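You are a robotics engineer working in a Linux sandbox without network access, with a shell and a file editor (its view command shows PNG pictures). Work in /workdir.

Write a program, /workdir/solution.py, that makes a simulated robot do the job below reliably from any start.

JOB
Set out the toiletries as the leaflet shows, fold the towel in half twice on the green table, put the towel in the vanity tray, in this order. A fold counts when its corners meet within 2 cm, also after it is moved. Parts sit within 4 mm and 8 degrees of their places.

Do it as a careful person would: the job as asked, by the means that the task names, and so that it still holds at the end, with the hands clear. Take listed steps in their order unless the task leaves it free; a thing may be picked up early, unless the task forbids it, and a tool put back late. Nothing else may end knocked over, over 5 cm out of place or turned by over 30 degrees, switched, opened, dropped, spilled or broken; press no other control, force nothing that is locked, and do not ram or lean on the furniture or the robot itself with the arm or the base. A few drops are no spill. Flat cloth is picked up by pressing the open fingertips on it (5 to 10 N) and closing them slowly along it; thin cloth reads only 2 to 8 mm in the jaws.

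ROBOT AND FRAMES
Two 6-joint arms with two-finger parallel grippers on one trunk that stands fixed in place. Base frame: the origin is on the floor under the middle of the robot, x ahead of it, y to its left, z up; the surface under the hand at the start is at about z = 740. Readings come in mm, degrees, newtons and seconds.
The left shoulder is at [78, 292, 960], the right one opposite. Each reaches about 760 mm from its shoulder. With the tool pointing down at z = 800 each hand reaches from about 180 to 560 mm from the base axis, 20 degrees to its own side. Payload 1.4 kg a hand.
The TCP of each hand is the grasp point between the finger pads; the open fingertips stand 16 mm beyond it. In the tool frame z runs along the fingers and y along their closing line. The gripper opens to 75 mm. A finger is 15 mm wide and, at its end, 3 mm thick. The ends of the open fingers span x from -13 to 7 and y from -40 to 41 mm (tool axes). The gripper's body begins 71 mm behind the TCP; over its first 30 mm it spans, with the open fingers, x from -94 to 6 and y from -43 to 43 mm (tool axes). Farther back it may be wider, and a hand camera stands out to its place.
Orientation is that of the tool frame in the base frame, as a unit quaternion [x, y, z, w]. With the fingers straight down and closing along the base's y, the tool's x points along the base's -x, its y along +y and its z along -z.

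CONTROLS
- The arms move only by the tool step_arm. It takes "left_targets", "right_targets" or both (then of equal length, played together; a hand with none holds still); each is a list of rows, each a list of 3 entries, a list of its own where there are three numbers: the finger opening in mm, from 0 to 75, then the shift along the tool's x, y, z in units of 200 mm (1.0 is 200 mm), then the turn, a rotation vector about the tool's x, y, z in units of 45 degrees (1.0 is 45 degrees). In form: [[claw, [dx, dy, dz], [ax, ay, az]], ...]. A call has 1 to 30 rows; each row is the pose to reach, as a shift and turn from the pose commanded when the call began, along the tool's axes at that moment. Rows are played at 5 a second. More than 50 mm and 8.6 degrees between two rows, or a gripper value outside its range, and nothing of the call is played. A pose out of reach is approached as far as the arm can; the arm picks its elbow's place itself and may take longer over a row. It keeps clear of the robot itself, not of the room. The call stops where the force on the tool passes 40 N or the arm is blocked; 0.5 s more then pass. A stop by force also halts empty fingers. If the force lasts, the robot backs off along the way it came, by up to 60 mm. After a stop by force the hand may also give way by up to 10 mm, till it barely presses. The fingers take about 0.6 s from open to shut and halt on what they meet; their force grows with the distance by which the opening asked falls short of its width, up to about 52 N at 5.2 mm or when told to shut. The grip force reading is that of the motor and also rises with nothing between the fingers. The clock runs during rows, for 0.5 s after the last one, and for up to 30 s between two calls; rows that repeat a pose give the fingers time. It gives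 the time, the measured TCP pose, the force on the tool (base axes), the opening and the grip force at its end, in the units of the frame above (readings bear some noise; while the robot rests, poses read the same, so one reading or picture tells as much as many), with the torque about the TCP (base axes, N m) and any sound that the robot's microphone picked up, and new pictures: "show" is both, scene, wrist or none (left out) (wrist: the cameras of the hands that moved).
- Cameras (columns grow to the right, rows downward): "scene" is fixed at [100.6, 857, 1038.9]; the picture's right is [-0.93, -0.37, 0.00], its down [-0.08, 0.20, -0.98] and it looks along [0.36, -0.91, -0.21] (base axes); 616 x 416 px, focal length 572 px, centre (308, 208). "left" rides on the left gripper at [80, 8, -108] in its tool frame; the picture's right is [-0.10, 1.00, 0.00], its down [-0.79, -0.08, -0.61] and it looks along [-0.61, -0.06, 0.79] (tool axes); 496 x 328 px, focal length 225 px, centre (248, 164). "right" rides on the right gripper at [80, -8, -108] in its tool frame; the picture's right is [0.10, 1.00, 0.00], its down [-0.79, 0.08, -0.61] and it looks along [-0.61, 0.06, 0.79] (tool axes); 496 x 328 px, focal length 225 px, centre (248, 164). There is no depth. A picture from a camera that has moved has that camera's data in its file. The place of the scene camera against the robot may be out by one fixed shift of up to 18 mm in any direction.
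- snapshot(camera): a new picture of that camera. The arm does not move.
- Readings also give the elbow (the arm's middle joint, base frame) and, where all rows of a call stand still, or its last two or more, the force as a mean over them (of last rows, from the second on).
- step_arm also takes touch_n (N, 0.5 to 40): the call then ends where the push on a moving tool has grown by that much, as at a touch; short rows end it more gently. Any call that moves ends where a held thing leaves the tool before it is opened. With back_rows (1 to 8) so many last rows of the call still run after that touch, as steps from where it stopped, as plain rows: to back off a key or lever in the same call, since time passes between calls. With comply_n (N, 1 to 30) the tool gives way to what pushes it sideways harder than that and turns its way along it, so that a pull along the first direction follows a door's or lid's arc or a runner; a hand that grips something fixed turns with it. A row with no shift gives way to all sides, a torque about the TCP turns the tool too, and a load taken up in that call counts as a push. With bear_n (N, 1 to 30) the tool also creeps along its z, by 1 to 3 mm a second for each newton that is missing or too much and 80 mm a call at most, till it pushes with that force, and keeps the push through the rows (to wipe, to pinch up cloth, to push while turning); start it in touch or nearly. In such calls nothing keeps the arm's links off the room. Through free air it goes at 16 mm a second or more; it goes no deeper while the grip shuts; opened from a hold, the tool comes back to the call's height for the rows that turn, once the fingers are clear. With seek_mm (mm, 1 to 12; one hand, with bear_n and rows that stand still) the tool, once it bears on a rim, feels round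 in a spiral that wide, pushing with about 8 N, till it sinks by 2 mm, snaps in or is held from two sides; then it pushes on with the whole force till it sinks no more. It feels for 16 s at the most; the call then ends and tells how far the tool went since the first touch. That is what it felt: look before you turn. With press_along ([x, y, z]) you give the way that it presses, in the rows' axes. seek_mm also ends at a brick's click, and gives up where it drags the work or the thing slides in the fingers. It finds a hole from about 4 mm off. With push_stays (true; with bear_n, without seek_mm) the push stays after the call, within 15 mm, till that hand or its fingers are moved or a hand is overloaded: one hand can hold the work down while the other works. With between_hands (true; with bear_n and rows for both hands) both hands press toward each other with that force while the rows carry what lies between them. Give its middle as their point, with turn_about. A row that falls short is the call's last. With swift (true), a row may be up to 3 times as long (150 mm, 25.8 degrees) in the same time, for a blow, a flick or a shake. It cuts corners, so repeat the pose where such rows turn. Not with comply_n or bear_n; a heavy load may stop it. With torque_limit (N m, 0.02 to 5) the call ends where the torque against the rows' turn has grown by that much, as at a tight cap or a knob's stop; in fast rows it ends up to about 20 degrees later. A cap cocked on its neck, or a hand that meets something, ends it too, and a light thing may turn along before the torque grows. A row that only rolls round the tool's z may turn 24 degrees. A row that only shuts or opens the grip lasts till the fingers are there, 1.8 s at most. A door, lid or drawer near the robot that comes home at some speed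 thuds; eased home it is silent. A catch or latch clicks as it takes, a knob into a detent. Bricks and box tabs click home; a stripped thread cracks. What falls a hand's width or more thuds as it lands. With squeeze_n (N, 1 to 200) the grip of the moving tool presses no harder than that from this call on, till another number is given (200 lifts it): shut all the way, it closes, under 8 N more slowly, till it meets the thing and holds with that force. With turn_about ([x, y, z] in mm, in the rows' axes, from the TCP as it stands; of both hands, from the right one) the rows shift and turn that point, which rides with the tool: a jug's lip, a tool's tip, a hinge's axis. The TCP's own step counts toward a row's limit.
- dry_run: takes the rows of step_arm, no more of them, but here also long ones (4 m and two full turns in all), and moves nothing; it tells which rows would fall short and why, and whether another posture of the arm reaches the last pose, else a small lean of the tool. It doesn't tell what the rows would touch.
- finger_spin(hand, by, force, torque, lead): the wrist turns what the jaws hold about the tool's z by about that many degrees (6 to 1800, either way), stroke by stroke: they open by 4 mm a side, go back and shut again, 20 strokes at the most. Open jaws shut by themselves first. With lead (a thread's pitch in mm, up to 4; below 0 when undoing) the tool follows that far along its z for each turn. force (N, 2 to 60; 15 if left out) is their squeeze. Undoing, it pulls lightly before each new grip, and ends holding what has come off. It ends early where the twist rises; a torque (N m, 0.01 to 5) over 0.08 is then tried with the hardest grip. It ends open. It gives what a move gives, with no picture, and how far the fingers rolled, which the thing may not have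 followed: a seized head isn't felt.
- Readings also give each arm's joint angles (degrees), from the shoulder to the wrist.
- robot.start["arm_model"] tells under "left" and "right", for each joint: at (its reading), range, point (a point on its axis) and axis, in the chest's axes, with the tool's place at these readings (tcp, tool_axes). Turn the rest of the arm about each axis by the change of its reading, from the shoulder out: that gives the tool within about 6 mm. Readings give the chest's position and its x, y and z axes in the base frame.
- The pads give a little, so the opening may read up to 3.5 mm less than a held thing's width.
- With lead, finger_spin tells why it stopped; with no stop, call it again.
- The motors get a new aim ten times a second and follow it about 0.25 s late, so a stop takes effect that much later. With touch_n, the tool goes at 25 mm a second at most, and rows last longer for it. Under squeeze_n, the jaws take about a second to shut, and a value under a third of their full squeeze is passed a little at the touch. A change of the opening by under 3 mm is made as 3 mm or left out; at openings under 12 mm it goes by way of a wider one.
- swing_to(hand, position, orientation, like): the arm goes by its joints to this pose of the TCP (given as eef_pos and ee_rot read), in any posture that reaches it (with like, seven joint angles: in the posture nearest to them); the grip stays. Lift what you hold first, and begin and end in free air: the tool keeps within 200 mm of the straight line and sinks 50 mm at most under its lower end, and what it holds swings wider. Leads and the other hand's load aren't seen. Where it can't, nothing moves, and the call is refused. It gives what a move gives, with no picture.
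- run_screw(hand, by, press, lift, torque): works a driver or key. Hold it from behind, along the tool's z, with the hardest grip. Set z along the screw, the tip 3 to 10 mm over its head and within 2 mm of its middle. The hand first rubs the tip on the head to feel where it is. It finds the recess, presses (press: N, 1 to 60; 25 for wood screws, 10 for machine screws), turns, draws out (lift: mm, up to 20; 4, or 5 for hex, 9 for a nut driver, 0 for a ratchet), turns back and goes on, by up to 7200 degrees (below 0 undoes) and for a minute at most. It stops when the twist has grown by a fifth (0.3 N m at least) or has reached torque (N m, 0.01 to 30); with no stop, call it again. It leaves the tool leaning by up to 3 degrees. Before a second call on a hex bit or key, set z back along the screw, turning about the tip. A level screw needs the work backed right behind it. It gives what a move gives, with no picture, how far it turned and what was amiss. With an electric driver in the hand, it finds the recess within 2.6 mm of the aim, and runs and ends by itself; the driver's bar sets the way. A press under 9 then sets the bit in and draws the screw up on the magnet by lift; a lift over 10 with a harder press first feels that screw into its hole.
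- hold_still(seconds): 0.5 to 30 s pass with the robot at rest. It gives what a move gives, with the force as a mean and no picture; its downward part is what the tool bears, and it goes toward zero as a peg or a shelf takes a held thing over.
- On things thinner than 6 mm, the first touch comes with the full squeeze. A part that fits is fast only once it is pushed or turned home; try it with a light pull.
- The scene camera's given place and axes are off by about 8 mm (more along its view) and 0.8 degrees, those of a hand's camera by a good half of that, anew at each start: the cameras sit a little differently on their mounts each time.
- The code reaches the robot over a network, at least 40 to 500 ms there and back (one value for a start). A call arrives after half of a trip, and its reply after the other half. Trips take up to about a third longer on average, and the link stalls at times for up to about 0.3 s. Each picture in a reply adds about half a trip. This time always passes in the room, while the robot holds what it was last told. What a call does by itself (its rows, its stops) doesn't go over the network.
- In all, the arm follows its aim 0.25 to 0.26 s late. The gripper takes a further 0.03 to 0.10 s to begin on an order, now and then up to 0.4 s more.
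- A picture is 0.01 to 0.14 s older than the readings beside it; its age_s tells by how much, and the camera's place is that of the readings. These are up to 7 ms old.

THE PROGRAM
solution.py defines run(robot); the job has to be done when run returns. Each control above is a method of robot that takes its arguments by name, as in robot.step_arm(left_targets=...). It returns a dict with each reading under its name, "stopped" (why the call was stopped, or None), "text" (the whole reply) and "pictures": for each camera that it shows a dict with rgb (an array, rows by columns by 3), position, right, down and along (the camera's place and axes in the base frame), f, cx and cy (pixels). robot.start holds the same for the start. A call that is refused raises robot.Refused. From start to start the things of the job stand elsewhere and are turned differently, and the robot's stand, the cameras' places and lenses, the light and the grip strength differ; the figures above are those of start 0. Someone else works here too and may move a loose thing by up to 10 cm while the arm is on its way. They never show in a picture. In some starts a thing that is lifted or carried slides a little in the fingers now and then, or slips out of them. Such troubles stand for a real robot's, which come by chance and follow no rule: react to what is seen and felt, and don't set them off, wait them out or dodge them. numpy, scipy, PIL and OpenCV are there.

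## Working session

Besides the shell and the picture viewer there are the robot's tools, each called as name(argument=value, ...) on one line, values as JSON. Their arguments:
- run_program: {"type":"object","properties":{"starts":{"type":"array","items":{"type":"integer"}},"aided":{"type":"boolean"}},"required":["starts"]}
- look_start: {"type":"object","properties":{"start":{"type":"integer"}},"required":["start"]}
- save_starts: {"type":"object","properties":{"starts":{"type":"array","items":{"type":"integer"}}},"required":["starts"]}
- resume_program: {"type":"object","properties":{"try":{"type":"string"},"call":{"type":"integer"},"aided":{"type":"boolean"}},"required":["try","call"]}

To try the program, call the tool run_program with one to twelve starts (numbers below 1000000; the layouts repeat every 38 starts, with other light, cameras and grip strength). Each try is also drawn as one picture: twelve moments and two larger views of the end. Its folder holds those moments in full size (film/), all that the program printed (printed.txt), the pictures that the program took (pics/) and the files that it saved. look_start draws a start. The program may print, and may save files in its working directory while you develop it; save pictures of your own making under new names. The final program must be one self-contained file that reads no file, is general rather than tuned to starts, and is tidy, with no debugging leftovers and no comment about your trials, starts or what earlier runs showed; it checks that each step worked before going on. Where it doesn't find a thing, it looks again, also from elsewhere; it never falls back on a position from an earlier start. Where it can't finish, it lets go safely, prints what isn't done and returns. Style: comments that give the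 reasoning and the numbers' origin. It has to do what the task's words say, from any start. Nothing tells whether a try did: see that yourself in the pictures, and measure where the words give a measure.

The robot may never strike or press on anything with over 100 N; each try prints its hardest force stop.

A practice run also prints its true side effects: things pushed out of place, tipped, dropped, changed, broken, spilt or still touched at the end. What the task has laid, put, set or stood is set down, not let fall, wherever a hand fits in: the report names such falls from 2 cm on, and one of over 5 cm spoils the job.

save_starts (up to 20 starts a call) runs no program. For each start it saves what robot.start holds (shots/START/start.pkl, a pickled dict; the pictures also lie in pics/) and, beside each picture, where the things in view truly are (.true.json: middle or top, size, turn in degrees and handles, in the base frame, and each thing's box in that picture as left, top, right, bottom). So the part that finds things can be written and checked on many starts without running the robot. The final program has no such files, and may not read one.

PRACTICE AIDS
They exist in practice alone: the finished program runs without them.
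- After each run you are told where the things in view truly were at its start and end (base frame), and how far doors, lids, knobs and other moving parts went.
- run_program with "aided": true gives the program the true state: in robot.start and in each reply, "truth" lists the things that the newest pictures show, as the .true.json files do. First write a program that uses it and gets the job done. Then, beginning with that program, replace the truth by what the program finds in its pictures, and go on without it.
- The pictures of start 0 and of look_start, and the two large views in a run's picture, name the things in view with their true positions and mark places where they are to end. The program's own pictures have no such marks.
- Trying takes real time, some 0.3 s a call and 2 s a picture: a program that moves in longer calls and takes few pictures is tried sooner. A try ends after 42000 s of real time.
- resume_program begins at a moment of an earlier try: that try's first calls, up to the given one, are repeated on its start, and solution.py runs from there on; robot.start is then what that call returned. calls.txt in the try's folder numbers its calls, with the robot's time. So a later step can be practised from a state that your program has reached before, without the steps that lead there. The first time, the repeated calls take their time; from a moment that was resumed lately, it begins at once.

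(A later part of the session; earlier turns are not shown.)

```bash
cd /workdir && sed -n 1530,1835p solution.py
```

```text
                    self.failed.append(self.attempt)
                troubles += 1
                if troubles > 10:
                    raise
                astray = self.take_stock([item for item in self.items if item not in astray[1:]])
        raise Failure("the %s does not stay in its well" % astray[0].name)


# ---------------------------------------------------------------- the towel

# The towel's outline as the hand cameras measure it: flat, folded once, and twice with its bulging crease.
SIZE, STRIP, PACKET = np.array([[395.0, 277.0], [400.0, 143.5], [203.0, 142.0]])
CLOTH, PRESSED = 5.5, 3.5  # a layer's thickness, loose and under a fingertip
ONE_EDGE, ONE_LOOP = 3.7, 5.2  # the fingers read less than this on an edge or a loop of one layer, and more on two
PINCH = np.array([2.0, 0.0, TIP])  # where the shut fingertips meet the table (tool axes)
HEM = 22.0  # an edge is held this far from its corners: a finger's width and some room for error
HANG = 265.0  # the towel's width, less what is between the fingers

# Ways to pinch the cloth: how far inside the edge the inner finger comes down, the opening, and how many layers lie
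# under the inner and the outer finger. With less depth an edge slides out; with more, a loop is drawn in beside it.
Grip = namedtuple("Grip", "depth jaws inner outer")
SHEET, DOUBLE, CREASE = Grip(21, 43, 1, 0), Grip(28, 48, 2, 0), Grip(35, 58, 4, 0)
UPPER_EDGE, LOOP = Grip(21, 43, 2, 2), Grip(66, 36, 2, 2)


class Undone(Failure):
    """A fold is not good, so the towel has to be opened again."""


def from_plinth(points):
    return norm(np.maximum(points - PLINTH, 0)[..., :2])


def strain(arm, points, nearest, farthest):
    """A cost for working outside these distances from the shoulder, or close to the robot's plinth."""
    radius = norm((points - arm.base)[..., :2])
    return (np.maximum(nearest - radius, 0) ** 2 / 100 + np.maximum(radius - farthest, 0) ** 2 / 400
            + np.maximum(75 - from_plinth(points), 0) ** 2 / 8)


class Outline:
    """The towel as seen from above: what no picture shows to be bare table."""

    def __init__(self, room, views, around, in_tray=False):
        self.chart = Chart(around[:2] - 420, around[:2] + 420, 2.0)
        cells = at(self.chart.cells, TRAY_TOP if in_tray else TABLE_Z + CLOTH)
        seen = sum(view.sample(view.free, cells) > 0.9 for view in views)
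        bare = sum(view.sample(view.table(4) | (in_tray & view.wood()), cells) > 0.5 for view in views)
        ground = room.chart.read(room.table if in_tray else room.bare, cells) > 3
        ground &= (room.tray.to_own(cells)[..., 1] > BAY_MIDDLE[1] - BAY_HALF[1] - 10) & (seen > 0)
        rest = ground & (bare <= 0.3 * seen)
        self.mask = largest(ndimage.binary_opening(rest, np.ones((13, 13))))
        self.mask = ndimage.binary_dilation(self.mask, iterations=30, mask=ndimage.binary_opening(rest, iterations=1))
        self.mask = ndimage.binary_fill_holes(self.mask)
        if not self.mask.any():
            raise Failure("the towel is not in sight")
        self.points = cells[self.mask]
        self.middle = self.points.mean(0)
        # The pictures disagree by some millimetres. That shrinks the outline, but not their mean vote.
        self.votes = (1 - bare / np.maximum(seen, 1)) * ndimage.binary_dilation(self.mask, iterations=8, mask=ground)
        self.cover = len(self.points) * self.chart.step ** 2 / SIZE.prod()
        ring = max(cv2.findContours(self.mask.astype(np.uint8), cv2.RETR_EXTERNAL, cv2.CHAIN_APPROX_NONE)[0], key=len)
        ring = ndimage.gaussian_filter1d(cells[ring[:, 0, 1], ring[:, 0, 0]], 1.2, axis=0, mode="wrap")
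        way = np.r_[0, np.cumsum(norm(np.diff(ring, axis=0)))]
        # The rim runs anticlockwise in steps of 4 mm.
        self.rim = rim = between(ring, np.interp(np.arange(0, way[-1], 4), way, np.arange(len(way))))
        self.normals = np.cross(unit(np.roll(rim, -2, 0) - np.roll(rim, 2, 0)), UP)
        self.bends = wrap(bearing(np.roll(rim, -9, 0) - np.roll(rim, -2, 0))
                          - bearing(np.roll(rim, 2, 0) - np.roll(rim, 9, 0)))

    def frame(self, size):
        """The rectangle of this size that holds the outline and shares most edge with it: corners, anticlockwise
        and starting with a long side."""
        shifts, best = np.arange(-120, 121, 2.0), []
        for yaw in np.arange(0, 180, 1.5):
            axes = turn(yaw * UP)[:, :2]
            own = ((self.rim - self.middle) @ axes)[..., None] - shifts
            out = np.abs(own) - size[:, None] / 2
            facing = np.sign(own) * (self.normals @ axes)[..., None] > 0.96
            score = (facing / (1 + (out / 6) ** 2) - np.clip(out - 6, 0, 20) / 10).sum(0) - 0.1 * np.abs(shifts)
            best.append((score.max(1).sum(), yaw, *shifts[score.argmax(1)]))
        _, yaw, *shift = max(best)
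        return self.middle + (shift + size / 2 * [[-1, -1], [1, -1], [1, 1], [-1, 1]]) @ turn(yaw * UP)[:, :2].T

    def plain_part(self, ends):
        """The ends of that part of a frame's side which the rim follows, short of anything turned in at a corner."""
        way = unit(ends[0] - ends[1])
        along = (self.rim - ends[1])[norm(np.cross(self.rim - ends[1], way)) < 12] @ way
        along = np.array([along.max(initial=SIZE[0] / 2), along.min(initial=SIZE[0] / 2)])
        return ends[1] + np.outer(along + np.clip(along - [SIZE[0], 0], -15, 15), way)

    def girth(self, point, way):
        """The mean width of a band of 60 mm that crosses the towel at a point with this bearing."""
        band = np.abs((self.chart.cells - point[:2]) @ heading(way + 90)[:2]) < 30
        return self.votes[band].sum() * self.chart.step ** 2 / 60


def best_match(view, probes, signs):
    """The index of that set of points which best shows cloth (sign 1) and what it lies on (-1) where it should."""
    cloth = cv2.GaussianBlur(view.free * np.where(view.table(4) | view.wood(), -1.0, 1.0), (0, 0), 1.0)
    scores = view.sample(cloth, probes) @ signs
    best = np.unravel_index(scores.argmax(), scores.shape)
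    if scores[best] < 0.55 * max(view.sample(view.free, probes[best]).sum(), 0.6 * len(signs)):
        raise Failure("the towel's edge is not where it should be")
    return best


def sharpen_corner(view, corner, inward):
    """Where a square corner of cloth on the bare table lies, from a guess of it and of its diagonal's bearing."""
    leg = grid(np.arange(8, 60, 6), [-5, -3, -1, 1, 3, 5]).reshape(-1, 2)
    probes, signs = at(np.r_[leg, leg[:, ::-1]], 0.0), np.tile(np.sign(leg[:, 1]), 2)
    for step, count in ((2.5, 20), (0.6, 5)):
        places = at(corner[:2] + grid(*[step * np.arange(-count, count + 1)] * 2).reshape(-1, 2), TABLE_Z + CLOTH / 2)
        yaws = inward + step * np.arange(-6, 7, 2)
        i, j = best_match(view, places[:, None, None] + probes @ turn(np.outer(45 - yaws, UP)), signs)
        corner, inward = places[i], yaws[j]
    return corner


def missing_tip(view, corner, inward):
    """How much of a corner's diagonal is tucked under. Any corner looks blunt by up to 6 mm."""
    missing = view.sample(view.table(4), corner + np.outer(np.arange(0.5, 25), heading(inward))).sum()
    return missing * (missing > 8)


def sharpen_edge(view, point, inward):
    """Where an edge of cloth on the bare table lies, from a guess of a point of it and the bearing across it."""
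    probes = at(grid([-7, -5, -3, -1, 1, 3, 5, 7], np.arange(-24, 25, 6)).reshape(-1, 2), CLOTH)
    places = point + np.outer(np.arange(-35, 35, 0.5), heading(inward))
    return places[best_match(view, places[:, None] + probes @ turn(-inward * UP), np.sign(probes[:, 0]))]


def top_inset(view, corner, inward, layers):
    """The way from this corner of the outline to the top layer's corner. Seen from outside, each layer's edge
    is a step from dark to bright; the innermost step along either side is the top layer's."""
    depths = np.arange(-4.0, 50)
    leg = at(grid(np.arange(24, 52, 3), depths), 0.0)
    points = at(corner + np.array([leg, leg[..., [1, 0, 2]]]) @ turn((45 - inward) * UP), TABLE_Z + layers * CLOTH + 2)
    light = view.sample(np.log(cv2.GaussianBlur(view.light, (0, 0), 0.8) + 10), points)
    fine, coarse = (ndimage.gaussian_filter(light, (0, 0.5, blur), (0, 0, 1)) for blur in (1, 5))
    sharp = (fine - coarse > 0.04) & (ndimage.minimum_filter1d(view.sample(view.free, points), 11) > 0.9)
    return at(np.median((sharp * depths).max(2), 1)[::-1], 0.0) @ turn((45 - inward) * UP)


def corner_gap(view, corner, inward):
    """How far apart the two corners at the strip's right end are. The upper layer's edge is a dark line that slants,
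    so only its last 12 mm are read. A slack corner also stands higher, which overstates the longer gaps."""
    depths = np.arange(-8, 45, 0.5)
    points = corner + at(grid(np.arange(0, 19, 1.5), depths), 0.0) @ turn((45 - inward) * UP)
    lower = depths[0] + 0.5 * np.median(view.sample(view.table(4), at(points[5:], TABLE_Z + CLOTH / 2)) @ (depths < 10))
    light = view.sample(np.log(cv2.GaussianBlur(view.light, (0, 0), 0.8) + 10), at(points[:9], TABLE_Z + 2 * CLOTH + 2))
    upper = depths[(ndimage.gaussian_filter1d(light.mean(0), 2, order=2) * (np.abs(depths - lower - 16) < 13)).argmax()]
    return 6.5 + 0.72 * (upper - lower)


def top_shortfall(view, corner, axis):
    """How far the top layer ends short of the others near this corner of the packet in the tray. Seen along the axis,
    its edge is the darkest line on the cloth, and looks 2 mm too far in since it lies higher."""
    depths = np.arange(-18, 45, 0.5)
    points = corner - at(grid(np.arange(15, 46, 1.5), depths)[..., ::-1], -4 * CLOTH) @ turn(-axis * UP)
    light = ndimage.gaussian_filter(view.sample(np.log(view.light + 10), points), (2, 1))
    cloth = (view.sample(view.wood(), points) < 0.5) & (light > np.median(light[:, depths > 10], 1)[:, None] - 0.35)
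    inside = depths - depths[ndimage.binary_opening(cloth, np.ones((1, 7))).argmax(1), None]
    lines = ndimage.gaussian_filter1d(light, 2.5, order=2) * (inside > 5) * (inside < 34)
    clear = lines.max(1) > 0.005  # an edge gives 0.009 or more, the grain about 0.002
    return np.median((inside[np.arange(len(lines)), lines.argmax(1)] - 2) * clear)


def line(left, right, depth=0.0):
    """The middle of a line that far inside an edge with these ends, and the bearing across it."""
    inward = wrap(bearing(left - right) - 90)
    return at((left + right) / 2, TABLE_Z) + depth * heading(inward), inward


def over(point, inward, *steps):
    """Stations for a hold, from steps (forth, up, tilt) that count from a point."""
    return [(point + forth * heading(inward) + up * UP, inward, *tilt) for forth, up, *tilt in steps]


class Hold:
    """One or both hands on an edge of the towel. They are led by a point on the line that they grip and by the
    bearing `inward`, across the edge, in which the cloth lay from it at first."""

    def __init__(self, room, grip, places, *stations):
        """`places` tells how far to the left of the point each arm grips."""
        self.room, self.body, self.grip, self.places, self.hung = room, room.body, grip, places, False
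        self.tilt = np.degrees(np.arcsin((grip.inner - grip.outer) * PRESSED / grip.jaws))  # both fingertips then bear
        self.sags, self.pitches, self.turns = dict.fromkeys(places, 0.0), {}, {}
        self.choose_turns(*stations)

    def choose_turns(self, *stations):
        """Of the two ways in which a hand can be turned, take the one that suits all stations (point, inward)."""
        for arm in self.places:
            aims = np.array([inward - bearing(self.spot(arm, point, inward) - arm.base) for point, inward in stations])
            self.turns[arm] = min((90, -90), key=lambda side: np.abs(wrap(aims + side)).max())

    def spot(self, arm, point, inward):
        return point + self.places[arm] * heading(inward + 90) + self.sags[arm] * UP

    def pose(self, arm, point, inward, tilt=0.0, gap=0.0):
        """The hand's place, axes and pitch along the edge. A tilt of the fingers toward `inward` only bends the
        cloth, while any other turn twists it. Open fingers keep exactly to the tilt."""
        leans = [0] if gap else np.arange(-80, 81, 8)
        off, pitch, lean = grid([-16, -8, 0, 8, 16], np.arange(-20, 61, 5), leans).reshape(-1, 3).T
        R = turn(np.outer(-self.tilt - tilt - lean, heading(inward + 90))) @ tool(inward + self.turns[arm] + off, pitch)
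        p = self.spot(arm, point, inward) - R @ PINCH
        twist = 1.5 * np.abs(pitch - self.pitches[arm]) if self.pitches else 0.7 * np.abs(pitch)
        cost = 2 * np.abs(off) + 0.6 * np.abs(lean) + twist
        if gap:  # an open hand starts farther out, with its inner finger on the spot
            cost[~arm.solve(p - gap / 2 * heading(inward), R, margin=5.0)[1]] = np.inf
        for elbow in (58, 42, 0) if point[2] < TABLE_Z + 70 else (0,):  # a nearly straight arm is hard to steer
            best = self.room.best_pose(arm, p, R, cost, gap, ["arms"], 5.0, elbow)
            if best is not None:
                return p[best], R[best], pitch[best]
        raise Failure("a part of the towel is out of reach")

    def reaches(self, stations):
        try:
            return all(self.pose(arm, *station) for station in stations for arm in self.places)
        except Failure:
            return False

    def hover(self, point, inward):
        """Open the hands over their places and look."""
        for arm in self.places:
            p, R, _ = self.pose(arm, point, inward, gap=self.grip.jaws)
            self.room.travel(arm, p - self.grip.jaws / 2 * heading(inward) + 75 * UP, R)
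            self.body.grip(arm, self.grip.jaws, squeeze_n=200)
        return [self.body.look(arm) for arm in self.places]

    def pinch(self, point, inward):
        """The inner finger holds the cloth down while the outer one sweeps the edge up against it."""
        jaws, height = self.grip.jaws, self.grip.inner * PRESSED
        across = heading(inward) * np.cos(np.radians(self.tilt)) + UP * np.sin(np.radians(self.tilt))
        poses = {arm: self.pose(arm, point + height * UP, inward, gap=jaws) for arm in self.places}
        opened = {arm: (p - jaws / 2 * across, R) for arm, (p, R, _) in poses.items()}
        # A first touch tells the true height: 5 mm of error would be 4 N of pressure.
        self.body.move_all({arm: [(p + 35 * UP, R), (p - np.clip(3.5 * arm.give(), 4, 8) * UP, R)]
                            for arm, (p, R) in opened.items()}, speed=45)
        felt = {arm: (arm.pose()[0] - p)[2] for arm, (p, _) in opened.items()}
        self.body.move_all({arm: [(p + (felt[arm] + z) * UP, R) for z in (14, 2)]
                            for arm, (p, R) in opened.items()}, speed=60)
        gaps = np.r_[jaws, np.linspace(jaws, 0, 18), 0, 0]
        for _ in range(4):
            try:  # without a push from the side, the soft arm would let the inner finger slide by 8 mm first
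                self.body.track({arm: (arm.solve(p + felt[arm] * UP - gaps[:, None] / 2 * across, R, arm.q)[0], gaps)
                                 for arm, (p, R, _) in poses.items()}, press=5.5, way=0.35 * across - UP)
                break
            except Slipped:  # the cloth gives way between the pads as it rises: go on from there
                opening = max(arm.opening for arm in poses)
                gaps = np.r_[opening, opening, gaps[gaps < opening], 0]
        for arm, (p, _, pitch) in poses.items():  # an arm that reaches far is truly lower than it reads
            self.sags[arm], self.pitches[arm] = arm.pose()[0][2] - p[2] + height, pitch
        self.check()

    def check(self):
        if min(arm.opening for arm in self.places) < 1.2:
            raise Slipped("the towel is not in the fingers")

    def lead(self, stations, speed=100.0):
        """Go through (point, inward) or (point, inward, tilt)."""
        self.body.move_all({arm: [self.pose(arm, *station)[:2] for station in stations] for arm in self.places}, speed)
        self.check()

    def let_go(self, outward, share=1.0):
        """Open toward the side on which the edge is to fall (by a share of that where room is short), and rise."""
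        poses, way, self.places = {arm: arm.pose() for arm in self.places}, share * heading(outward), {}
        self.body.move_all({arm: [(p + 4 * UP + 12 * way, R, 24), (p + 22 * UP + 25 * way, R, 24 + 20 * share)]
                            for arm, (p, R) in poses.items()}, speed=25)
        self.body.move_all({arm: [(p + 85 * UP + 25 * way, R)] for arm, (p, R) in poses.items()})


class Towel:
    """Spreads the towel, folds it and brings it into the tray. It lies to the left of the tray, so the left arm does
    what takes one hand."""

    def __init__(self, room):
        self.room, self.body, self.arm = room, room.body, room.body.left
        hidden = (room.bare > 10) & (room.seen > 1) & (room.green <= 0.2 * room.seen)
        self.middle = at(room.chart.cells.reshape(-1, 2)[room.chart.depth(hidden).argmax()], TABLE_Z)
        self.creased, self.hold, self.site = False, None, None
        self.spurned = []  # places where a side could not be taken
        self.tucks = 0.0, 0.0  # how much was tucked under at the two corners that are held
        self.lowest_corner = None  # the left one of the lower layer, as seen before it was covered
        self.axis = None  # once it is folded twice, the bearing from the second crease to the open end
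        self.open_corner = None  # once it is in the tray, where its own four corners lie

    def put_away(self):
        """Take the steps in turn. Each begins with a look at what the one before has left."""
        steps = [self.first_fold, self.second_fold, self.check_packet, self.stow]
        done = tries = refolds = 0
        while done < len(steps):
            try:
                steps[done]()
                done, tries = done + 1, 0
            except Failure as failure:
                self.set_down()
                tries += 1
                if isinstance(failure, Undone) or (tries > 3 and done in (1, 2)):
                    done, tries, refolds = 0, 0, refolds + 1
                if refolds > 8 or tries > 9:
                    raise
        self.smooth()

    def survey(self, distance=430, in_tray=False):
        """Take pictures until each part of the towel's surroundings shows in two of them."""
```

```bash
cd /workdir && sed -n 2105,2358p solution.py
```

```text
    @staticmethod
    def aim(views, ends):
        """The ends of a long side, each as the hand that is over it sees it."""
        ends = [sharpen_corner(view, end, line(*ends)[1] + side) for view, end, side in zip(views, ends, (-45, 45))]
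        if abs(norm(ends[0] - ends[1]) - SIZE[0]) > 25:
            raise Failure("the towel's corners are not where they should be")
        return np.array(ends)

    def take_side(self, grip, ends, insets=0.0):
        """Pinch a long side near its corners, which lie so far inside these ends. Returns the line gripped."""
        self.hold = hold = self.two_handed(ends + insets, grip)
        views = hold.hover(*line(*ends, grip.depth))
        ends = self.aim(views, ends) + insets
        self.tucks = [missing_tip(view, end, line(*ends)[1] + side) for view, end, side in zip(views, ends, (-45, 45))]
        hold.places = self.span(norm(ends[0] - ends[1]), 0, self.tucks)
        hold.pinch(*line(*ends, grip.depth))
        return line(*ends, grip.depth)

    def take_upper_edge(self):
        """Take a first fold that went askew by its upper layer again. Returns the line gripped, or None."""
        for _ in range(3):
            outline = self.survey()
            ends = self.near_side(outline.frame(STRIP))
            if not (0.4 < outline.cover < 0.6 and self.can_take(ends)):
                break
            with suppress(Failure):
                seen = [self.inspect(end, line(*ends)[1] + side, 2)[:2] for end, side in zip(ends, (-45, 45))]
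                ends, insets = map(np.array, zip(*seen))
                taken = self.take_side(UPPER_EDGE, ends, np.clip(insets, -20, 20))
                if max(arm.opening for arm in self.body.arms) < ONE_EDGE:
                    return taken
            if self.hold.places:
                self.hold.let_go(line(*ends)[1] + 180)
        return None

    def first_fold(self):
        """Hang the towel from both hands by a long side, lay its lower half down away from the robot, and bring
        the upper half back over it."""
        site, ahead = self.site = self.choose_site()
        taken = self.creased and self.take_upper_edge()
        if not taken:
            ends = self.spread()
            self.spurned.append(ends.mean(0))
            taken = self.take_side(SHEET, ends)
            self.spurned.pop()
        hold = self.hold
        taut = SIZE[0] + 6  # the soft arms give by about that much
        hold.places = self.span(taut, 0, self.tucks)
        # The lower edge hangs up to 50 mm off plumb. It is first trailed over the table, so that it cannot tuck under.
        for back in range(90, 19, -10):
            run_up = over(site, ahead, (-back, HANG + 45), (-back, HANG + 18), (20 - back, HANG - 2 - back / 7))
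            behind = run_up[0][0] + np.outer(np.linspace(-0.5, 0.5, 9), taut * heading(ahead + 90))
            if from_plinth(behind).min() > 50 and hold.reaches(run_up):
                break
        self.hang(*taken, run_up[0][0])
        self.middle = site + STRIP[1] / 2 * heading(ahead)
        hold.lead(run_up[1:] + over(site, ahead, (68, HANG - 30), (170, 115)), speed=70)
        hold.lead(over(site, ahead, (138, 105), (90, 96), (55, 72)), speed=70)
        ends = site + np.outer([0.5, -0.5], SIZE[0] * heading(ahead + 90))
        ends = self.aim([self.body.look(arm) for arm in hold.places], ends)
        # The second fold makes the inner layer some 21 mm too long (pi times the layers' spacing).
        # So lay it a little slack, and short of the end that will be turned over.
        hold.places, self.lowest_corner = self.span(SIZE[0] - 6, 9.5, self.tucks), ends[0]
        hold.lead(over(*line(*ends), (24, 35), (14, 2 * CLOTH)), speed=40)  # 14 mm of the edge are in the fingers
        hold.let_go(line(*ends)[1] + 180)
        self.creased = True

    def close_view(self, corner, inward):
        """A close picture of a corner from outside."""
        off, pitch = grid(np.arange(-40, 41, 10), np.arange(-10, 41, 5)).reshape(-1, 2).T
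        R = tool(inward + off, pitch)
        p = corner - R @ (self.arm.mount()[0] + 200 * np.array([-0.29, 0.0, 0.96]))
        hidden = from_plinth(self.arm.camera(p, R)[0]) < 15
        best = self.room.best_pose(self.arm, p, R, 0.5 * np.abs(off) + np.abs(pitch - 25) + 1e3 * hidden, 0.0)
        if best is not None:
            self.room.travel(self.arm, p[best], R[best], (TABLE_Z + 90, CRUISE))
        return (best is None and self.room.look_at(self.arm, corner, 250)) or self.body.look(self.arm)

    def inspect(self, corner, inward, layers):
        """Look at a corner on the table. Returns its place, the way on to the top layer's, and the view."""
        view = self.close_view(corner, inward)
        corner = sharpen_corner(view, corner, inward)
        return at(corner, TABLE_Z), top_inset(view, corner, inward, layers), view

    def check_corner(self, corner, inward, layers):
        """Make sure that a corner's layers meet across the strip. Returns its place, how far short the top layer
        ends along the strip, and the view."""
        corner, inset, view = self.inspect(corner, inward, layers)
        across, along, _ = np.abs(inset @ turn(self.site[1] * UP))
        if across > 16:
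            raise Undone("the towel's corners do not meet")
        return corner, along, view

    def shift_corner(self, corner, inward, short, shift):
        """Lift the upper layer, which ends so far short of the strip's right corner, and lay it that much more to
        the left."""
        arm, step = self.body.right, UPPER_EDGE.depth * heading(inward)
        self.room.make_way(arm)
        self.hold = hold = Hold(self.room, UPPER_EDGE, {arm: short + HEM}, (corner, inward))
        corner = at(sharpen_corner(hold.hover(corner + step, inward)[0], corner, inward + 45), TABLE_Z)
        hold.pinch(corner + step, inward)
        gripped = (arm.pose()[0] + arm.pose()[1] @ PINCH - corner) @ heading(inward + 90)
        hold.places[arm] = gripped + 4  # the lift takes up that much of the edge, and must not pull at its other end
        hold.lead(over(corner, inward, (24, 35), (34, 50)), speed=40)
        hold.places[arm] = gripped + shift
        hold.lead(over(corner, inward, (24, 35), (19, 2 * CLOTH)), speed=40)
        hold.let_go(inward + 180)

    def check_strip(self):
        """Make sure that the first fold is good, and put its right corner straight if need be. Returns the ends of
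        the open edge and how far short of the right one the upper layer is."""
        for shifts in range(6):
            outline = self.survey()
            left, right = self.near_side(outline.frame(STRIP))
            inward = line(left, right)[1]
            # A layer that overshoots the other by 13 mm makes the strip wider by half of that; a tuck narrows it.
            step = 42 * unit(left - right)
            widths = np.array([outline.girth(point, inward) for point in (left - step, right + step)])
            if np.abs(widths - STRIP[1]).max() > 6.5:
                raise Undone("the first fold is askew")
            # The upper layer should cover the left end, and be short of the right one by 14.5 mm at the corner and
            # by 11.5 farther along the edge. The corners must meet within 20 mm; the readings are good to about 2.5.
            left, bare, _ = self.check_corner(left, inward - 45, 2)
            right, short, view = self.check_corner(right, inward + 45, 2)
            gap = corner_gap(view, right, inward + 45)
            if bare <= 9 and gap <= 17 and max(6.2 - 1.5 * shifts, 3) <= short <= 16.5:  # too little matters less
                return left, right, short
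            if bare > 9 or short > 30 or shifts == 5:
                break
            self.shift_corner(right, inward, short, np.mean([14.5 - gap, 11.5 - short]))
        raise Undone("the towel's corners do not meet")

    def second_fold(self):
        """Turn the strip's right end over onto its left end, so that the new crease faces the tray."""
        (left, right, short), depth = self.check_strip(), DOUBLE.depth
        inward = bearing(left - right)
        # Where the grip is to come down, from the left end. An upper layer that stands out there hides the lowest
        # one's corners, and one that is very short at the right end is barely gripped and stays behind.
        across, overlap, _ = np.clip((left - self.lowest_corner) @ turn((inward - 90) * UP), -6, 8)
        inside = depth + 4.5 + 0.6 * overlap - 1.5 * max(short - 13, 0)
        # The grip is nearer to the loose corners than to the creased side, which is stiff and follows by itself.
        # They swing out by 2 mm as they fall.
        left, right = [left, right] + np.outer(STRIP[1] / 3 + np.array([2 - across / 2, 0]), heading(inward - 90))
        self.hold = hold = Hold(self.room, DOUBLE, {self.arm: 0.0}, (right, inward), (left, inward))
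        right = sharpen_edge(hold.hover(right + depth * heading(inward), inward)[0], right, inward)
        hold.pinch(right + depth * heading(inward), inward)
        radius = SIZE[0] / 2 - depth  # the arc stays lower than that, so that it does not pull at the half that lies
        arc = [(-7 - (radius - 7) * np.cos(a), 7 * a + 0.8 * radius * np.sin(a), -hold.tilt * min(a / 2, 1))
               for a in np.radians(np.arange(20, 161, 20))]
        hold.lead(over((left + right) / 2, inward, *arc), speed=70)
        left = sharpen_edge(self.body.look(self.arm), left, inward + 180)
        hold.lead(over(left, inward, (-inside, 40, -hold.tilt), (-inside, 20, -hold.tilt)), speed=40)
        hold.let_go(inward)
        self.middle, self.axis = left - SIZE[0] / 4 * heading(inward), inward

    def find_packet(self):
        """Find the twice folded towel. Returns its length and width, and its rim in the tray's frame."""
        outline = self.survey(330, in_tray=True)
        corners = outline.frame(PACKET)
        self.axis += wrap(bearing(corners[1] - corners[0]) - self.axis, 180)
        own = (outline.rim - outline.middle) @ turn(self.axis * UP)
        self.middle = at(outline.middle + turn(self.axis * UP) @ (own.min(0) + own.max(0)) / 2, TABLE_Z)
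        # Its sheen on the table can pass for cloth, so three bands are measured each way.
        size = np.median([[outline.girth(self.middle + part * width * heading(self.axis + way + 90), self.axis + way)
                           for part in (-0.3, 0, 0.3)] for way, width in zip((0, 90), PACKET[::-1])], 1)
        return size, self.room.tray.to_own(outline.rim)

    def check_packet(self):
        size, _ = self.find_packet()
        if (size > PACKET + 13).any() or (size < PACKET - 24).any():  # a half that overshoots makes it larger
            raise Undone("the second fold is askew")
        # The corners must meet within 20 mm. Where upper layers stand out, the lowest corner is known from before.
        corner, short, _ = self.check_corner(self.middle + turn(self.axis * UP) @ at(size / 2, 0.0), self.axis - 135, 4)
        across, along, _ = np.abs((corner - self.lowest_corner) @ turn(self.site[1] * UP))
        if short > 20 or across > 14 or along > 19:
            raise Undone("the towel's corners do not meet")
        self.room.look_at_tray()

    def stow(self):
        """Slide the packet up to the tray and draw it in over the rim by its crease. It is never hung up, since that
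        shifts its layers."""
        size, rim = self.find_packet()
        room, tray = self.room, self.room.tray
        arm, last = room.nearer_arm(tray.to_room(at(BAY_MIDDLE, 0.0))), tray.yaw + 90
        places = tray.to_room([[x, 295, TABLE_Z] for x in (-40, -55, -70, -85)])
        stage = places[np.maximum(norm((places - arm.base)[:, :2]), 650).argmin()]
        if rim[:, 1].min() > TRAY_HALF[1]:  # under two fingers set wide, it follows 92 % of the hand's turn
            room.make_way(self.arm)
            way = at(np.linspace(self.middle, stage, 3), TABLE_Z + 4 * PRESSED)
            self.slide(way, wrap(last - self.axis) / 0.92, 70.0)
            self.middle, self.axis = stage, last
            size, rim = self.find_packet()
        if rim[:, 1].max() > TRAY_HALF[1] + 10:
            room.make_way(arm)
            # The drag ends with the crease against the bay's far wall.
            inward, end = self.axis, tray.to_room([-38, -39, TRAY_FLOOR])
            crease = self.middle - size[0] / 2 * heading(inward)
            crease[2] = tray.ground(crease)
            self.hold = hold = Hold(room, CREASE, {arm: 0.0}, (crease, inward), (end, last))
            step = CREASE.depth * heading(inward)
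            point = sharpen_edge(hold.hover(crease + step, inward)[0], crease, inward) + step
            hold.pinch(point, inward)
            # The hand leans away from the toiletries as it comes down, and overshoots so that the open end drops in.
            approach = over(point, inward, (-8, 30), (-30, 50)) + over(end, last, (120, 60, -15), (60, 42, -25))
            landing = over(end, last, (-9, 26, -30), (0, 22, -30))
            hold.lead(approach[:4 if crease[2] == TABLE_Z else 1] + landing, speed=60)
            hold.let_go(last + 180, 0.4)
            self.middle, self.axis = end + 70 * heading(last), last
            size, rim = self.find_packet()
        if (np.abs(rim[:, :2]) > TRAY_HALF + 10).any():
            raise Failure("the towel is not all in the tray")
        if (size > PACKET + 20).any():
            raise Failure("the towel's layers have shifted on the way into the tray")
        self.open_corner = at(self.middle + turn(self.axis * UP) @ at(size / 2, 0.0), TRAY_FLOOR)

    def smooth(self):
        """The grip on the crease draws the top layer back. Stroke it out again while the tray's wall holds the others.
        Of a stroke of 24 mm the soft arm takes 11 and the cloth's stretch about 7, so the layer moves by some 6."""
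        corner, out, across = self.open_corner, heading(self.axis), heading(self.axis - 90)
        start = corner - 58 * out + 35 * across + (4 * PRESSED + 2) * UP
        self.room.make_way(self.arm)
        for strokes_left in (3, 2, 1, 0):
            self.body.grip(self.arm, 0)
            short = top_shortfall(self.close_view(corner + 20 * across, self.axis + 180), corner, self.axis)
            if short < 15 or not strokes_left:
                break
            self.slide(np.linspace(start, start + 24 * out, 3))
        if short > 20:
            raise Failure("the towel's corners no longer meet in the tray")


# ---------------------------------------------------------------- the job

def run(robot):
    body, to_do = Body(robot), ["set out the toiletries", "fold the towel twice and put it in the tray"]
    try:
        tray, views = calibrate(body)
        room = Room(body, tray, views)
        towel = Towel(room)
        toiletries = Toiletries(room, views, towel)
        toiletries.set_out()
        del to_do[0]
        towel.put_away()
        to_do = ["make sure that the toiletries are still in their wells"]
        toiletries.set_out(toiletries.take_stock(toiletries.items))
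        to_do = ["draw the hands back"]
        room.park(*body.arms)
    except (Failure, robot.Refused, ValueError) as failure:  # the last comes from a fit with nothing to go on
        print("Stopped, since %s. Not done: %s." % (failure, "; ".join(to_do)))
        with suppress(Failure, robot.Refused):  # each step puts down what it holds when it fails
            for arm in body.arms:
                body.grip(arm, min(arm.opening + 20, OPEN))
            body.lift_hands()
```

```bash
cd /workdir && grep -liE "\bpat\b|pat\(|patt?ing|tamp" exp/*.py exp/*.txt exp/src_*/*.py | head; head -3 exp/e3[0-9].py | cut -c1-160; cat src/dev.py; cat build.py; for s in 1307 1306 1302 1305; do ls runs/117_start$s/pics/*.png | tail -8 | xargs -n1 basename | tr '\n' ' '; echo; done
```

```text
exp/e33.py
==> exp/e31.py <==
def run(robot):
    self = T = setup(robot, '067_start1007', 410)
    for arm in self.body.arms: self.body.grip(arm, arm.gap)

==> exp/e32.py <==
_init = Towel.__init__
def _init2(self, room):
    _init(self, room); self.slack = 15.0

==> exp/e33.py <==
def pat(T, point, yaw, gap, press, shift=np.zeros(3)):
    arm, pitch = T.arm, np.arange(0, 76, 4)
    R = tool(yaw, pitch)

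==> exp/e34.py <==
def run(robot):
    room = prepare(robot)

==> exp/e35.py <==
def run(robot):
    T = setup(robot, '103_start1257', 405); room = T.room; tray = room.tray; tray.filled = list(SEATS)
    T.axis = 88.5; corner = np.array([377., 441.9, 740])

==> exp/e36.py <==
def run(robot):
    T = setup(robot, 'TRY', CALL); room = T.room; tray = room.tray; tray.filled = list(SEATS)
    robot.snapshot(camera='scene')

==> exp/e37.py <==
def run(robot):
    T = setup(robot, 'TRY', CALL); room = T.room; tray = room.tray; tray.filled = list(SEATS)
    robot.snapshot(camera='scene')

==> exp/e38.py <==
def run(robot):
    self = T = setup(robot, 'TRY', CALL); room = T.room; tray = room.tray; tray.filled = list(SEATS)
    robot.snapshot(camera='scene')

==> exp/e39.py <==
def run(robot):
    T = setup(robot, '112_start1288', 411); room = T.room; tray = room.tray; tray.filled = list(SEATS)
    robot.snapshot(camera='scene')

# ======== development only
import pickle as _pickle, time as _time, traceback as _tb, zlib as _zlib
_LOG = []; _NOTES = []; _T = {}
def note(*a):
    s = ' '.join(np.array2string(x, precision=1 if np.abs(x).max(initial=0) > 30 else 2, suppress_small=True, max_line_width=400).replace('\n', '') if isinstance(x, np.ndarray) else ('%.2f' % x if isinstance(x, (float, np.floating)) else str(x)) for x in a)
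    _NOTES.append('[%d] %s' % (len(_LOG) - 1, s))
def truth(name):
    return _T.get(name)
def _keep(r):
    r = dict(r)
    for t in r.get('truth') or []:
        _T[t['name'] + ('_top' if 'top' in t else '')] = t
    r['pictures'] = {k: dict(v, rgb=cv2.imencode('.png', v['rgb'])[1]) for k, v in r.get('pictures', {}).items()}
    return r
class _Logged:
    def __init__(s, robot):
        s._r = robot; s.start = robot.start; s.Refused = robot.Refused; _LOG.append(('start', {}, _keep(robot.start)))
    def __getattr__(s, n):
        def f(**k):
            _snap()
            try: r = getattr(s._r, n)(**k)
            except s.Refused as e:
                _LOG.append((n, k, str(e))); note('REFUSED', n, str(e)); raise
            _LOG.append((n, k, _keep(r)))
            extra = [x + ': ' + str(r[x]) for x in r if not x.startswith(('left_', 'right_', 'chest', 'left joints', 'right joints')) and x not in ('stopped', 'text', 'time_s', 'truth', 'pictures', 'taken')]
            if extra: note('   >>', n, *extra)
            return r
        return f
_run = run
def run(robot):
    t = _time.time(); c = _time.process_time()
    try: _run(_Logged(robot))
    except Exception:
        note(_tb.format_exc()); print(_tb.format_exc()[-300:])
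    note('real', _time.time() - t, 'cpu', _time.process_time() - c)
    _dump_state(); _pickle.dump(_LOG, open('log.pkl', 'wb')); open('notes.txt', 'w').write('\n'.join(_NOTES) + '\n')

def _unpack(r):
    return dict(r, pictures={k: dict(v, rgb=cv2.imdecode(v['rgb'], 1)) for k, v in r['pictures'].items()})
class _Replay:
    class Refused(Exception): pass
    def __init__(s, d): s.L = _pickle.load(open('/workdir/runs/%s/log.pkl' % d, 'rb')); s.i = 0; s.start = _unpack(s.L[0][2])
    def __getattr__(s, n):
        def f(**k):
            s.i += 1; assert s.L[s.i][0] == n
            if isinstance(s.L[s.i][2], str): raise s.Refused(s.L[s.i][2])
            _LOG.append(s.L[s.i]); _keep(dict(s.L[s.i][2], pictures={}))
            return _unpack(s.L[s.i][2])
        return f
def mine(tray, p):
    """true base coordinates -> the program's frame"""
    t = truth('vanity tray_top')
    return tray.to_room((np.array(p) - at(t['top'], 0)) @ turn((t['yaw'] + 90) * UP) + [0, 34, 0])
_KEPT = {}; _SNAPS = {}
def keep(**k): _KEPT.update(k)
def _snap():
    import copy
    if 'body' in _KEPT: _SNAPS[len(_LOG) - 1] = [copy.deepcopy(a.__dict__) for a in _KEPT['body'].arms]
def _dump_state():
    _snap()
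    _pickle.dump((_SNAPS, {k: (type(v).__name__, {a: b for a, b in v.__dict__.items() if isinstance(b, (np.ndarray, float, int, str, bool, np.floating))}) for k, v in _KEPT.items() if k != 'body'}), open('state.pkl', 'wb'))
def resume(robot, d, call):
    """body and kept objects as they were after that call of that try"""
    snaps, objs = _pickle.load(open('/workdir/runs/%s/state.pkl' % d, 'rb'))
    L = _pickle.load(open('/workdir/runs/%s/log.pkl' % d, 'rb'))
    del _LOG[:]; _T.clear()
    for e in L[:call + 1]:
        _LOG.append(e if len(_LOG) == 0 or isinstance(e[2], str) else (e[0], e[1], dict(e[2], pictures={})))
        if not isinstance(e[2], str): _keep(dict(e[2], pictures={}))
    body = Body.__new__(Body); body.robot = robot; body.arms = []
    for s in snaps[call]:
        a = Arm.__new__(Arm); a.__dict__.update(s); a.read(robot.start); body.arms.append(a)
    body.left, body.right = body.arms
    out = {}
    for k, (c, s) in objs.items():
        o = globals()[c].__new__(globals()[c]); o.__dict__.update(s); out[k] = o
    keep(body=body, **out)
    return body, out
def ortho(views, cells, z=745.):
    ims = []
    for v in views:
        m = v.project(at(cells, z)).astype(np.float32)
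        ims.append(cv2.remap(v.rgb * v.free[..., None], m, None, cv2.INTER_LINEAR))
    ims = np.array(ims); w = (ims[..., 1:2] > 5) * ims[..., 1:2] ** 2
    return (ims * w).sum(0) / (w.sum(0) + 1e-6)
def corners_true(tray):
    t = truth('towel')
    return mine(tray, t['own_corners']) if t and truth('vanity tray_top') else np.zeros((0, 3))
_SHOTS = []
def shot(room, o):
    """picture of the work area in the tray's frame, 2 mm a pixel"""
    cells = room.tray.to_room(at(grid(np.arange(300, -300, -2.), np.arange(880, -100, -2.)), 745.))
    im = np.clip(ortho(o.views, cells) * [0.83, 1, 0.85], 0, 255).astype(np.uint8)
    cs = cv2.findContours((o.chart.read(o.mask, cells) > .5).astype(np.uint8), cv2.RETR_LIST, cv2.CHAIN_APPROX_NONE)[0]
    for c in cs: im[c[::4, 0, 1], c[::4, 0, 0]] = (0, 0, 255)
    _SHOTS.append([len(_LOG) - 1, im, room.tray])
    C = corners_true(room.tray)
    for i, c in enumerate(C): mark(c, (255, 0, 0), '%d:%d' % (i, c[2] - 740))
    cv2.putText(im, '%d %.2f' % (len(_LOG) - 1, o.cover), (4, 14), 0, 0.5, (255, 255, 0))
    note('shot', len(o.views), 'cover', o.cover, C.round(), truth('towel') and truth('towel')['lies_open'])
    _save_shot()
def _px(p):
    o = _SHOTS[-1][2].to_own(at(p, 0.)); return (int(round((880 - o[1]) / 2)), int(round((300 - o[0]) / 2)))
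def _save_shot(): cv2.imwrite('shot%04d.png' % _SHOTS[-1][0], _SHOTS[-1][1][..., ::-1])
def mark(p, colour=(255, 255, 0), text='', to=None):
    if not _SHOTS: return
    im = _SHOTS[-1][1]; cv2.circle(im, _px(p), 2, colour, -1)
    if to is not None: cv2.line(im, _px(p), _px(to), colour, 1)
    if text: cv2.putText(im, text, (_px(p)[0] + 3, _px(p)[1] - 3), 0, 0.35, colour)
    _save_shot()
def prepare(robot):
    body = Body(robot); keep(body=body)
    tray, views = calibrate(body)
    room = Room(body, tray, views); keep(tray=tray, room=room)
    room.park(body.right)
    return room
def resume_room(robot, d, call):
    body, K = resume(robot, d, call); room = K['room']; room.body = body; room.tray = K['tray']; room.things = {}
    for (kind, name), seat in zip([(Bottle, "lotion"), (Bottle, "mouthwash"), (Bottle, "bath gel"), (Carton, "dental kit"), (Soap, "soap")], SEATS):
        room.things[name] = kind(name, seat).balls(room.tray.to_room(seat), room.tray.axes)
    room.chart = Chart([-400, -850], [1300, 1300], 5.0)
    return room
def st(room, tag, *cams):
    for c in cams or ('scene',): room.body.robot.snapshot(camera=c)
    L = room.body.left; t = truth('towel')
    note(tag, corners_true(room.tray).round(), t['lies_open'], t['top_z'], 'gap', L.opening, 'tips', L.pose()[0] + L.pose()[1] @ PINCH)
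    return corners_true(room.tray)
_NAMES = {'lotion': 'lotion bottle', 'mouthwash': 'mouthwash bottle', 'bath gel': 'bath gel bottle', 'dental kit': 'dental kit', 'soap': 'wrapped soap'}
def off_truth(tray, item, foot, axes):
    """centre minus true centre, yaw minus true yaw, true tilt"""
    t = truth(_NAMES[item.name])
    if not t or not truth('vanity tray_top'): return np.zeros(0)
    return np.r_[foot + item.height / 2 * axes[:, 2] - mine(tray, t['centre']), 0 if item.round else wrap(bearing(axes[:, 1]) - t['yaw'], 180), t['tilt']].round(1)

def tw(T, tag, *cams):
    """true corners in the site's frame; a packet's corners against its first, in its own axes"""
    for c in cams: T.body.robot.snapshot(camera=c)
    C = corners_true(T.room.tray)
    if not len(C): return note(tag)
    own = lambda p: (p - T.site[0]) @ turn(T.site[1] * UP)
    tips = [own(a.pose()[0] + a.pose()[1] @ PINCH).round().astype(int).tolist() for a in T.body.arms if a.gap == 0 and a.opening > 0.5]
    D = norm((C[:, None] - C)[..., :2])[np.triu_indices(4, 1)]
    P = own(C)
    if D.max() < 80: P[1:] -= P[0]; D = D[[D.argmax()]]
    note(tag, str(P.round().astype(int).tolist()).replace(' ', ''), 'tips' * bool(tips), str(tips or '').replace(' ', ''), 'D', D[D < 80].round().astype(int).tolist())
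def setup(robot, d, call):
    room = resume_room(robot, d, call)
    T = Towel(room); keep(towel=T)
    return T
def pk(T, tag, *cams):
    """packet: centre, axis bearing, corners against the lowest in its own axes"""
    for c in cams: T.body.robot.snapshot(camera=c)
    t = truth('towel'); tray = T.room.tray
    if not t or not truth('vanity tray_top'): return note(tag)
    C, Q, M = corners_true(tray), mine(tray, t['corners']), mine(tray, t['centre'])
    i = norm((Q - C.mean(0))[:, :2]).argmin(); Q = np.roll(Q, -i, 0)
    a, b = Q[0] - Q[1] + Q[3] - Q[2], Q[0] - Q[3] + Q[1] - Q[2]
    if norm(a) < norm(b): a, b = b, a
    P = (C - C[0]) @ turn(bearing(a) * UP)
    note(tag, 'mid', tray.to_own(M)[:2].round(), 'axis %d %d' % (bearing(a), bearing(b)), 'size %d %d' % (norm(a) / 2, norm(b) / 2), 'top', t['top_z'], 'z0 %d' % (C[0, 2] - 740), str(P[1:].round().astype(int).tolist()).replace(' ', ''), 'D %d' % norm((C[:, None] - C)[..., :2]).max())
    return M, bearing(a)
def save_view(T, v, tag, corner):
    d = {k: getattr(v, k) for k in ('rgb', 'light', 'red', 'blue', 'free', 'eye', 'axes', 'f', 'middle')}
    _pickle.dump((d, corners_true(T.room.tray), corner, T.axis, T.room.tray.origin, T.room.tray.yaw), open('view%04d_%s.pkl' % (len(_LOG), tag), 'wb'))
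def trial_smooth(T, size):
    T.room.make_way(T.arm)
    corner = at(T.middle + turn(T.axis * UP) @ at(size / 2, 0.0), TRAY_FLOOR)
    for k in range(3):
        if T.arm.gap: T.body.grip(T.arm, 0)
        save_view(T, T.close_view(corner, T.axis - 135), 'diag', corner)
        save_view(T, T.close_view(corner + 20 * heading(T.axis - 90), T.axis - 180), 'axis', corner)
        if k < 2:
            a = at(corner + turn(T.axis * UP) @ np.array([-55, -35, 0]), TRAY_FLOOR + 4 * PRESSED)
            T.slide(np.linspace(a, a + 20 * heading(T.axis), 3))
            pk(T, "SMOOTHED", "scene")
"""build.py [exp file] | build.py final"""
import sys,glob
arg=sys.argv[1] if len(sys.argv)>1 else None
src=''.join(open(f).read() for f in sorted(glob.glob('/workdir/src/[0-9]*.py')))
if arg=='final':
    src=''.join(l for l in src.splitlines(True) if not l.rstrip().endswith('#dbg')).rstrip()+'\n'
else:
    if arg: src+=open(arg).read()
    src+=open('/workdir/src/dev.py').read()
import dis,builtins,types
code=compile(src,'solution.py','exec'); G={}; exec(code,G)
def walk(c):
    for i in dis.get_instructions(c):
        if i.opname=='LOAD_GLOBAL' and i.argval not in G and not hasattr(builtins,i.argval): raise SystemExit('UNDEFINED %s in %s'%(i.argval,c.co_name))
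    for k in c.co_consts:
        if isinstance(k,types.CodeType): walk(k)
walk(code)
open('/workdir/solution.py','w').write(src)
499_right.png 502_right.png 505_right.png 510_left.png 520_left.png 529_left.png 534_right.png 538_right.png 
428_left.png 433_right.png 445_right.png 448_right.png 452_right.png 458_left.png 463_right.png 466_right.png 
470_right.png 481_right.png 484_right.png 488_right.png 491_right.png 496_left.png 501_right.png 504_right.png 
496_left.png 499_left.png 505_right.png 517_right.png 520_right.png 525_left.png 530_right.png 534_right.png 
```

```bash
cd /workdir; cmp solution.py exp/final_116.txt && echo same; cat exp/e33.py; for f in $(grep -l "def pat" runs/*/solution.py); do d=$(dirname $f); echo == $d; tail -12 $d/notes.txt | cut -c1-220; done
```

```text
same
def pat(T, point, yaw, gap, press, shift=np.zeros(3)):
    arm, pitch = T.arm, np.arange(0, 76, 4)
    R = tool(yaw, pitch)
    best = T.room.best_pose(arm, point - R @ PINCH, R, pitch, gap, margin=6.0, elbow=36)
    p, R = point - R[best] @ PINCH, R[best]
    T.room.travel(arm, p + 60 * UP, R, (TABLE_Z + 90, CRUISE))
    T.body.move(arm, (p + 40 * UP, R, gap), (p + 10 * UP, R), speed=60)
    T.body.move(arm, (p, R), (p + shift, R), speed=40, press=press)
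    note('  pat', pitch[best], arm.pose()[0] - p - shift, arm.force)
    T.body.move(arm, (p + shift + 60 * UP, R), speed=60)
def run(robot):
    room = resume_room(robot, '083_start1210', 63); body = room.body
    body.left.gap = 44.0; body.right.gap = body.right.opening
    for arm in body.arms: body.anchor(arm)
    body.lift_hands()
    robot.snapshot(camera='scene')
    room.tray.filled = list(SEATS)
    self = T = Towel(room); keep(towel=T)
    T.site = T.choose_site(); T.axis = T.site[1] + 90
    T.middle = mine(room.tray, truth('towel')['centre'])
    size, _ = T.find_packet()
    corner = self.middle + turn(self.axis * UP) @ at(size / 2, 0.0)
    T.inspect(corner, T.axis - 135, 4)
    tw(T, 'BEFORE', 'scene')
    for a, b in ((-35, -35), (-35, 35)):
        pat(T, at(self.middle + turn(self.axis * UP) @ [size[0] / 2 + a, b, 0], TABLE_Z + 4 * PRESSED), T.axis, 40.0, 2.0)
        T.body.grip(T.arm, 0)
        T.inspect(corner, T.axis - 135, 4)
        tw(T, 'PAT', 'scene')
== runs/079_start1210
    room = prepare(robot)
  File "solution.py", line 2480, in prepare
    body = Body(robot); keep(body=body)
  File "solution.py", line 261, in __init__
    self.left, self.right = self.arms = [Arm(name, robot.start) for name in ("left", "right")]
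                                         ~~~^^^^^^^^^^^^^^^^^^^
  File "solution.py", line 123, in __init__
    model, picture = start["arm_model"][name], start["pictures"][name]
                                               ~~~~~~~~~~~~~~~~~^^^^^^
KeyError: 'left'

[0] real 0.00 cpu 0.00
== runs/080_start1210
    tray, views = calibrate(body)
                  ~~~~~~~~~^^^^^^
  File "solution.py", line 792, in calibrate
    tips[arm] = fingertip_pixels(own)
                ~~~~~~~~~~~~~~~~^^^^^
  File "solution.py", line 689, in fingertip_pixels
    dark = cv2.resize(window, None, fx=4, fy=4) < (np.percentile(window, 2) + np.percentile(window, 60)) / 2
           ~~~~~~~~~~^^^^^^^^^^^^^^^^^^^^^^^^^^
cv2.error: OpenCV(4.12.0) /io/opencv/modules/imgproc/src/resize.cpp:4208: error: (-215:Assertion failed) !ssize.empty() in function 'resize'


[35] real 28.01 cpu 1.72
== runs/082_start1210
[27] Traceback (most recent call last):
  File "solution.py", line 2407, in run
    try: _run(_Logged(robot))
         ~~~~^^^^^^^^^^^^^^^^
  File "solution.py", line 2360, in run
    tray, views = calibrate(body)
                  ~~~~~~~~~^^^^^^
  File "solution.py", line 775, in calibrate
    raise Failure("the vanity tray was not found")
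<run_path>.Failure: the vanity tray was not found

[27] real 16.89 cpu 1.01
== runs/084_start1210
[79]   corner left [360.6 441.9 742.8] -44.30 [0.68 1.  ]
[79]   inset 4 [  1.65 -20.94   0.  ] True
[80] BEFORE [[1,185,3],[-4,-1,19],[5,21,10],[1,2,6]]   D [24]
[83]   pat 0 [-2.59 -0.19 -0.9 ] [-0.5  0.7  3.2]
[88]   corner left [359.8 442.4 742.8] -44.10 [0.66 1.  ]
[88]   inset 4 [  1.65 -20.94   0.  ] True
[89] PAT [[1,185,3],[-6,-2,18],[6,21,9],[1,3,5]]   D [26]
[92]   pat 0 [-3.98 -1.33 -1.24] [-0.7  0.1  3.9]
[97]   corner left [359.2 442.4 742.8] -44.10 [0.67 1.  ]
[97]   inset 4 [  1.65 -20.94   0.  ] True
[98] PAT [[1,184,3],[-7,-2,18],[5,21,9],[0,3,5]]   D [26]
[98] real 47.20 cpu 1.34
```

```bash
cd /workdir && python3 -c "
from PIL import Image
W=Image.new('RGB',(1488,984))
for i,(s,n) in enumerate([(1307,529),(1306,458),(1302,496),(1305,525)]):
    im=Image.open('runs/117_start%d/pics/%03d_left.png'%(s,n)).rotate(180).resize((744,492),Image.LANCZOS)
    W.paste(im,((i%2)*744,(i//2)*492))
W.save('/tmp/m.png')
"; grep -hE "PACKET|STOWED|SMOOTH|FOLD2|SECOND|TRAY|END" runs/112_start127[6-9]/notes.txt | cut -c1-200 | head -30; grep -n "dbg" src/60_towel.py | cut -c1-170 | tail -30
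```

```text
[374] FOLD2 [[-14,194,3],[-3,1,23],[1,13,12],[1,4,6]]   D [13]
[449] STOWED mid [-37.  32.] axis 88 178 size 191 134 top 781.00 z0 9 [[1,3,23],[10,-3,17],[4,-2,7]] D 10
[457] SMOOTHED mid [-37.  32.] axis 88 178 size 191 134 top 781.00 z0 9 [[1,3,23],[10,-3,17],[4,-2,7]] D 10
[419] FOLD2 [[-14,203,3],[0,0,22],[-1,10,11],[0,2,6]]   D [10]
[494] STOWED mid [-38.  37.] axis 88 179 size 194 135 top 780.00 z0 12 [[-3,-1,24],[5,-2,20],[0,-2,11]] D 8
[502] SMOOTHED mid [-38.  37.] axis 88 179 size 194 135 top 780.00 z0 12 [[-3,-1,24],[5,-2,20],[0,-2,11]] D 8
[1238] FOLD2 [[11,195,26],[-4,1,-23],[-4,5,-18],[-10,14,-5]]   D [17]
[1310] STOWED mid [-45.  29.] axis 94 -177 size 191 137 top 790.00 z0 25 [[12,-5,-17],[11,-4,-11],[16,3,1]] D 16
[1319] SMOOTHED mid [-45.  29.] axis 94 -177 size 191 137 top 790.00 z0 25 [[12,-5,-17],[11,-4,-11],[16,3,1]] D 16
[1331] SMOOTHED mid [-46.  33.] axis 93 -177 size 190 137 top 786.00 z0 26 [[2,-4,-18],[3,-3,-13],[12,2,-1]] D 12
546:        tw(self, "taken")  #dbg
566:        tw(self, "plucked", "left")  #dbg
606:        note("  tucks", np.array(self.tucks))  #dbg
608:        tw(self, "hover")  #dbg
610:        tw(self, "pinched", "left", "right")  #dbg
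620:            note("UPPER")  #dbg
650:        note("  run-up", back)  #dbg
660:        tw(self, "coming back", "scene")  #dbg
662:        tw(self, "down")  #dbg
664:        tw(self, "FOLD1", "scene")  #dbg
682:        note("  inset", layers, top_inset(view, corner, inward, layers))  #dbg
701:        tw(self, "hover")  #dbg
703:        tw(self, "pinched", "right")  #dbg
709:        tw(self, "down", "right")  #dbg
711:        tw(self, "SHIFTED %.1f" % shift, "scene")  #dbg
723:            note("  widths", widths)  #dbg
724:            tw(self, "strip")  #dbg
732:            note("  gap", gap, short)  #dbg
748:        note("  inside", overlap, short, inside)  #dbg
755:        tw(self, "pinched", "left")  #dbg
761:        tw(self, "over")  #dbg
763:        tw(self, "down", "left")  #dbg
765:        tw(self, "FOLD2", "scene")  #dbg
778:        note("packet", self.room.tray.to_own(self.middle), self.axis, size)  #dbg
788:        note("  packet corner", short, across, along)  #dbg
807:            pk(self, "STAGED")  #dbg
818:            pk(self, "pinched", arm.name)  #dbg
823:            pk(self, "laid", "scene", arm.name)  #dbg
827:        pk(self, "STOWED", "scene")  #dbg
843:            save_view(self, self.body.look(self.arm), 'axis', corner); pk(self, "SMOOTHED", "scene"); note("top layer", short)  #dbg
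```

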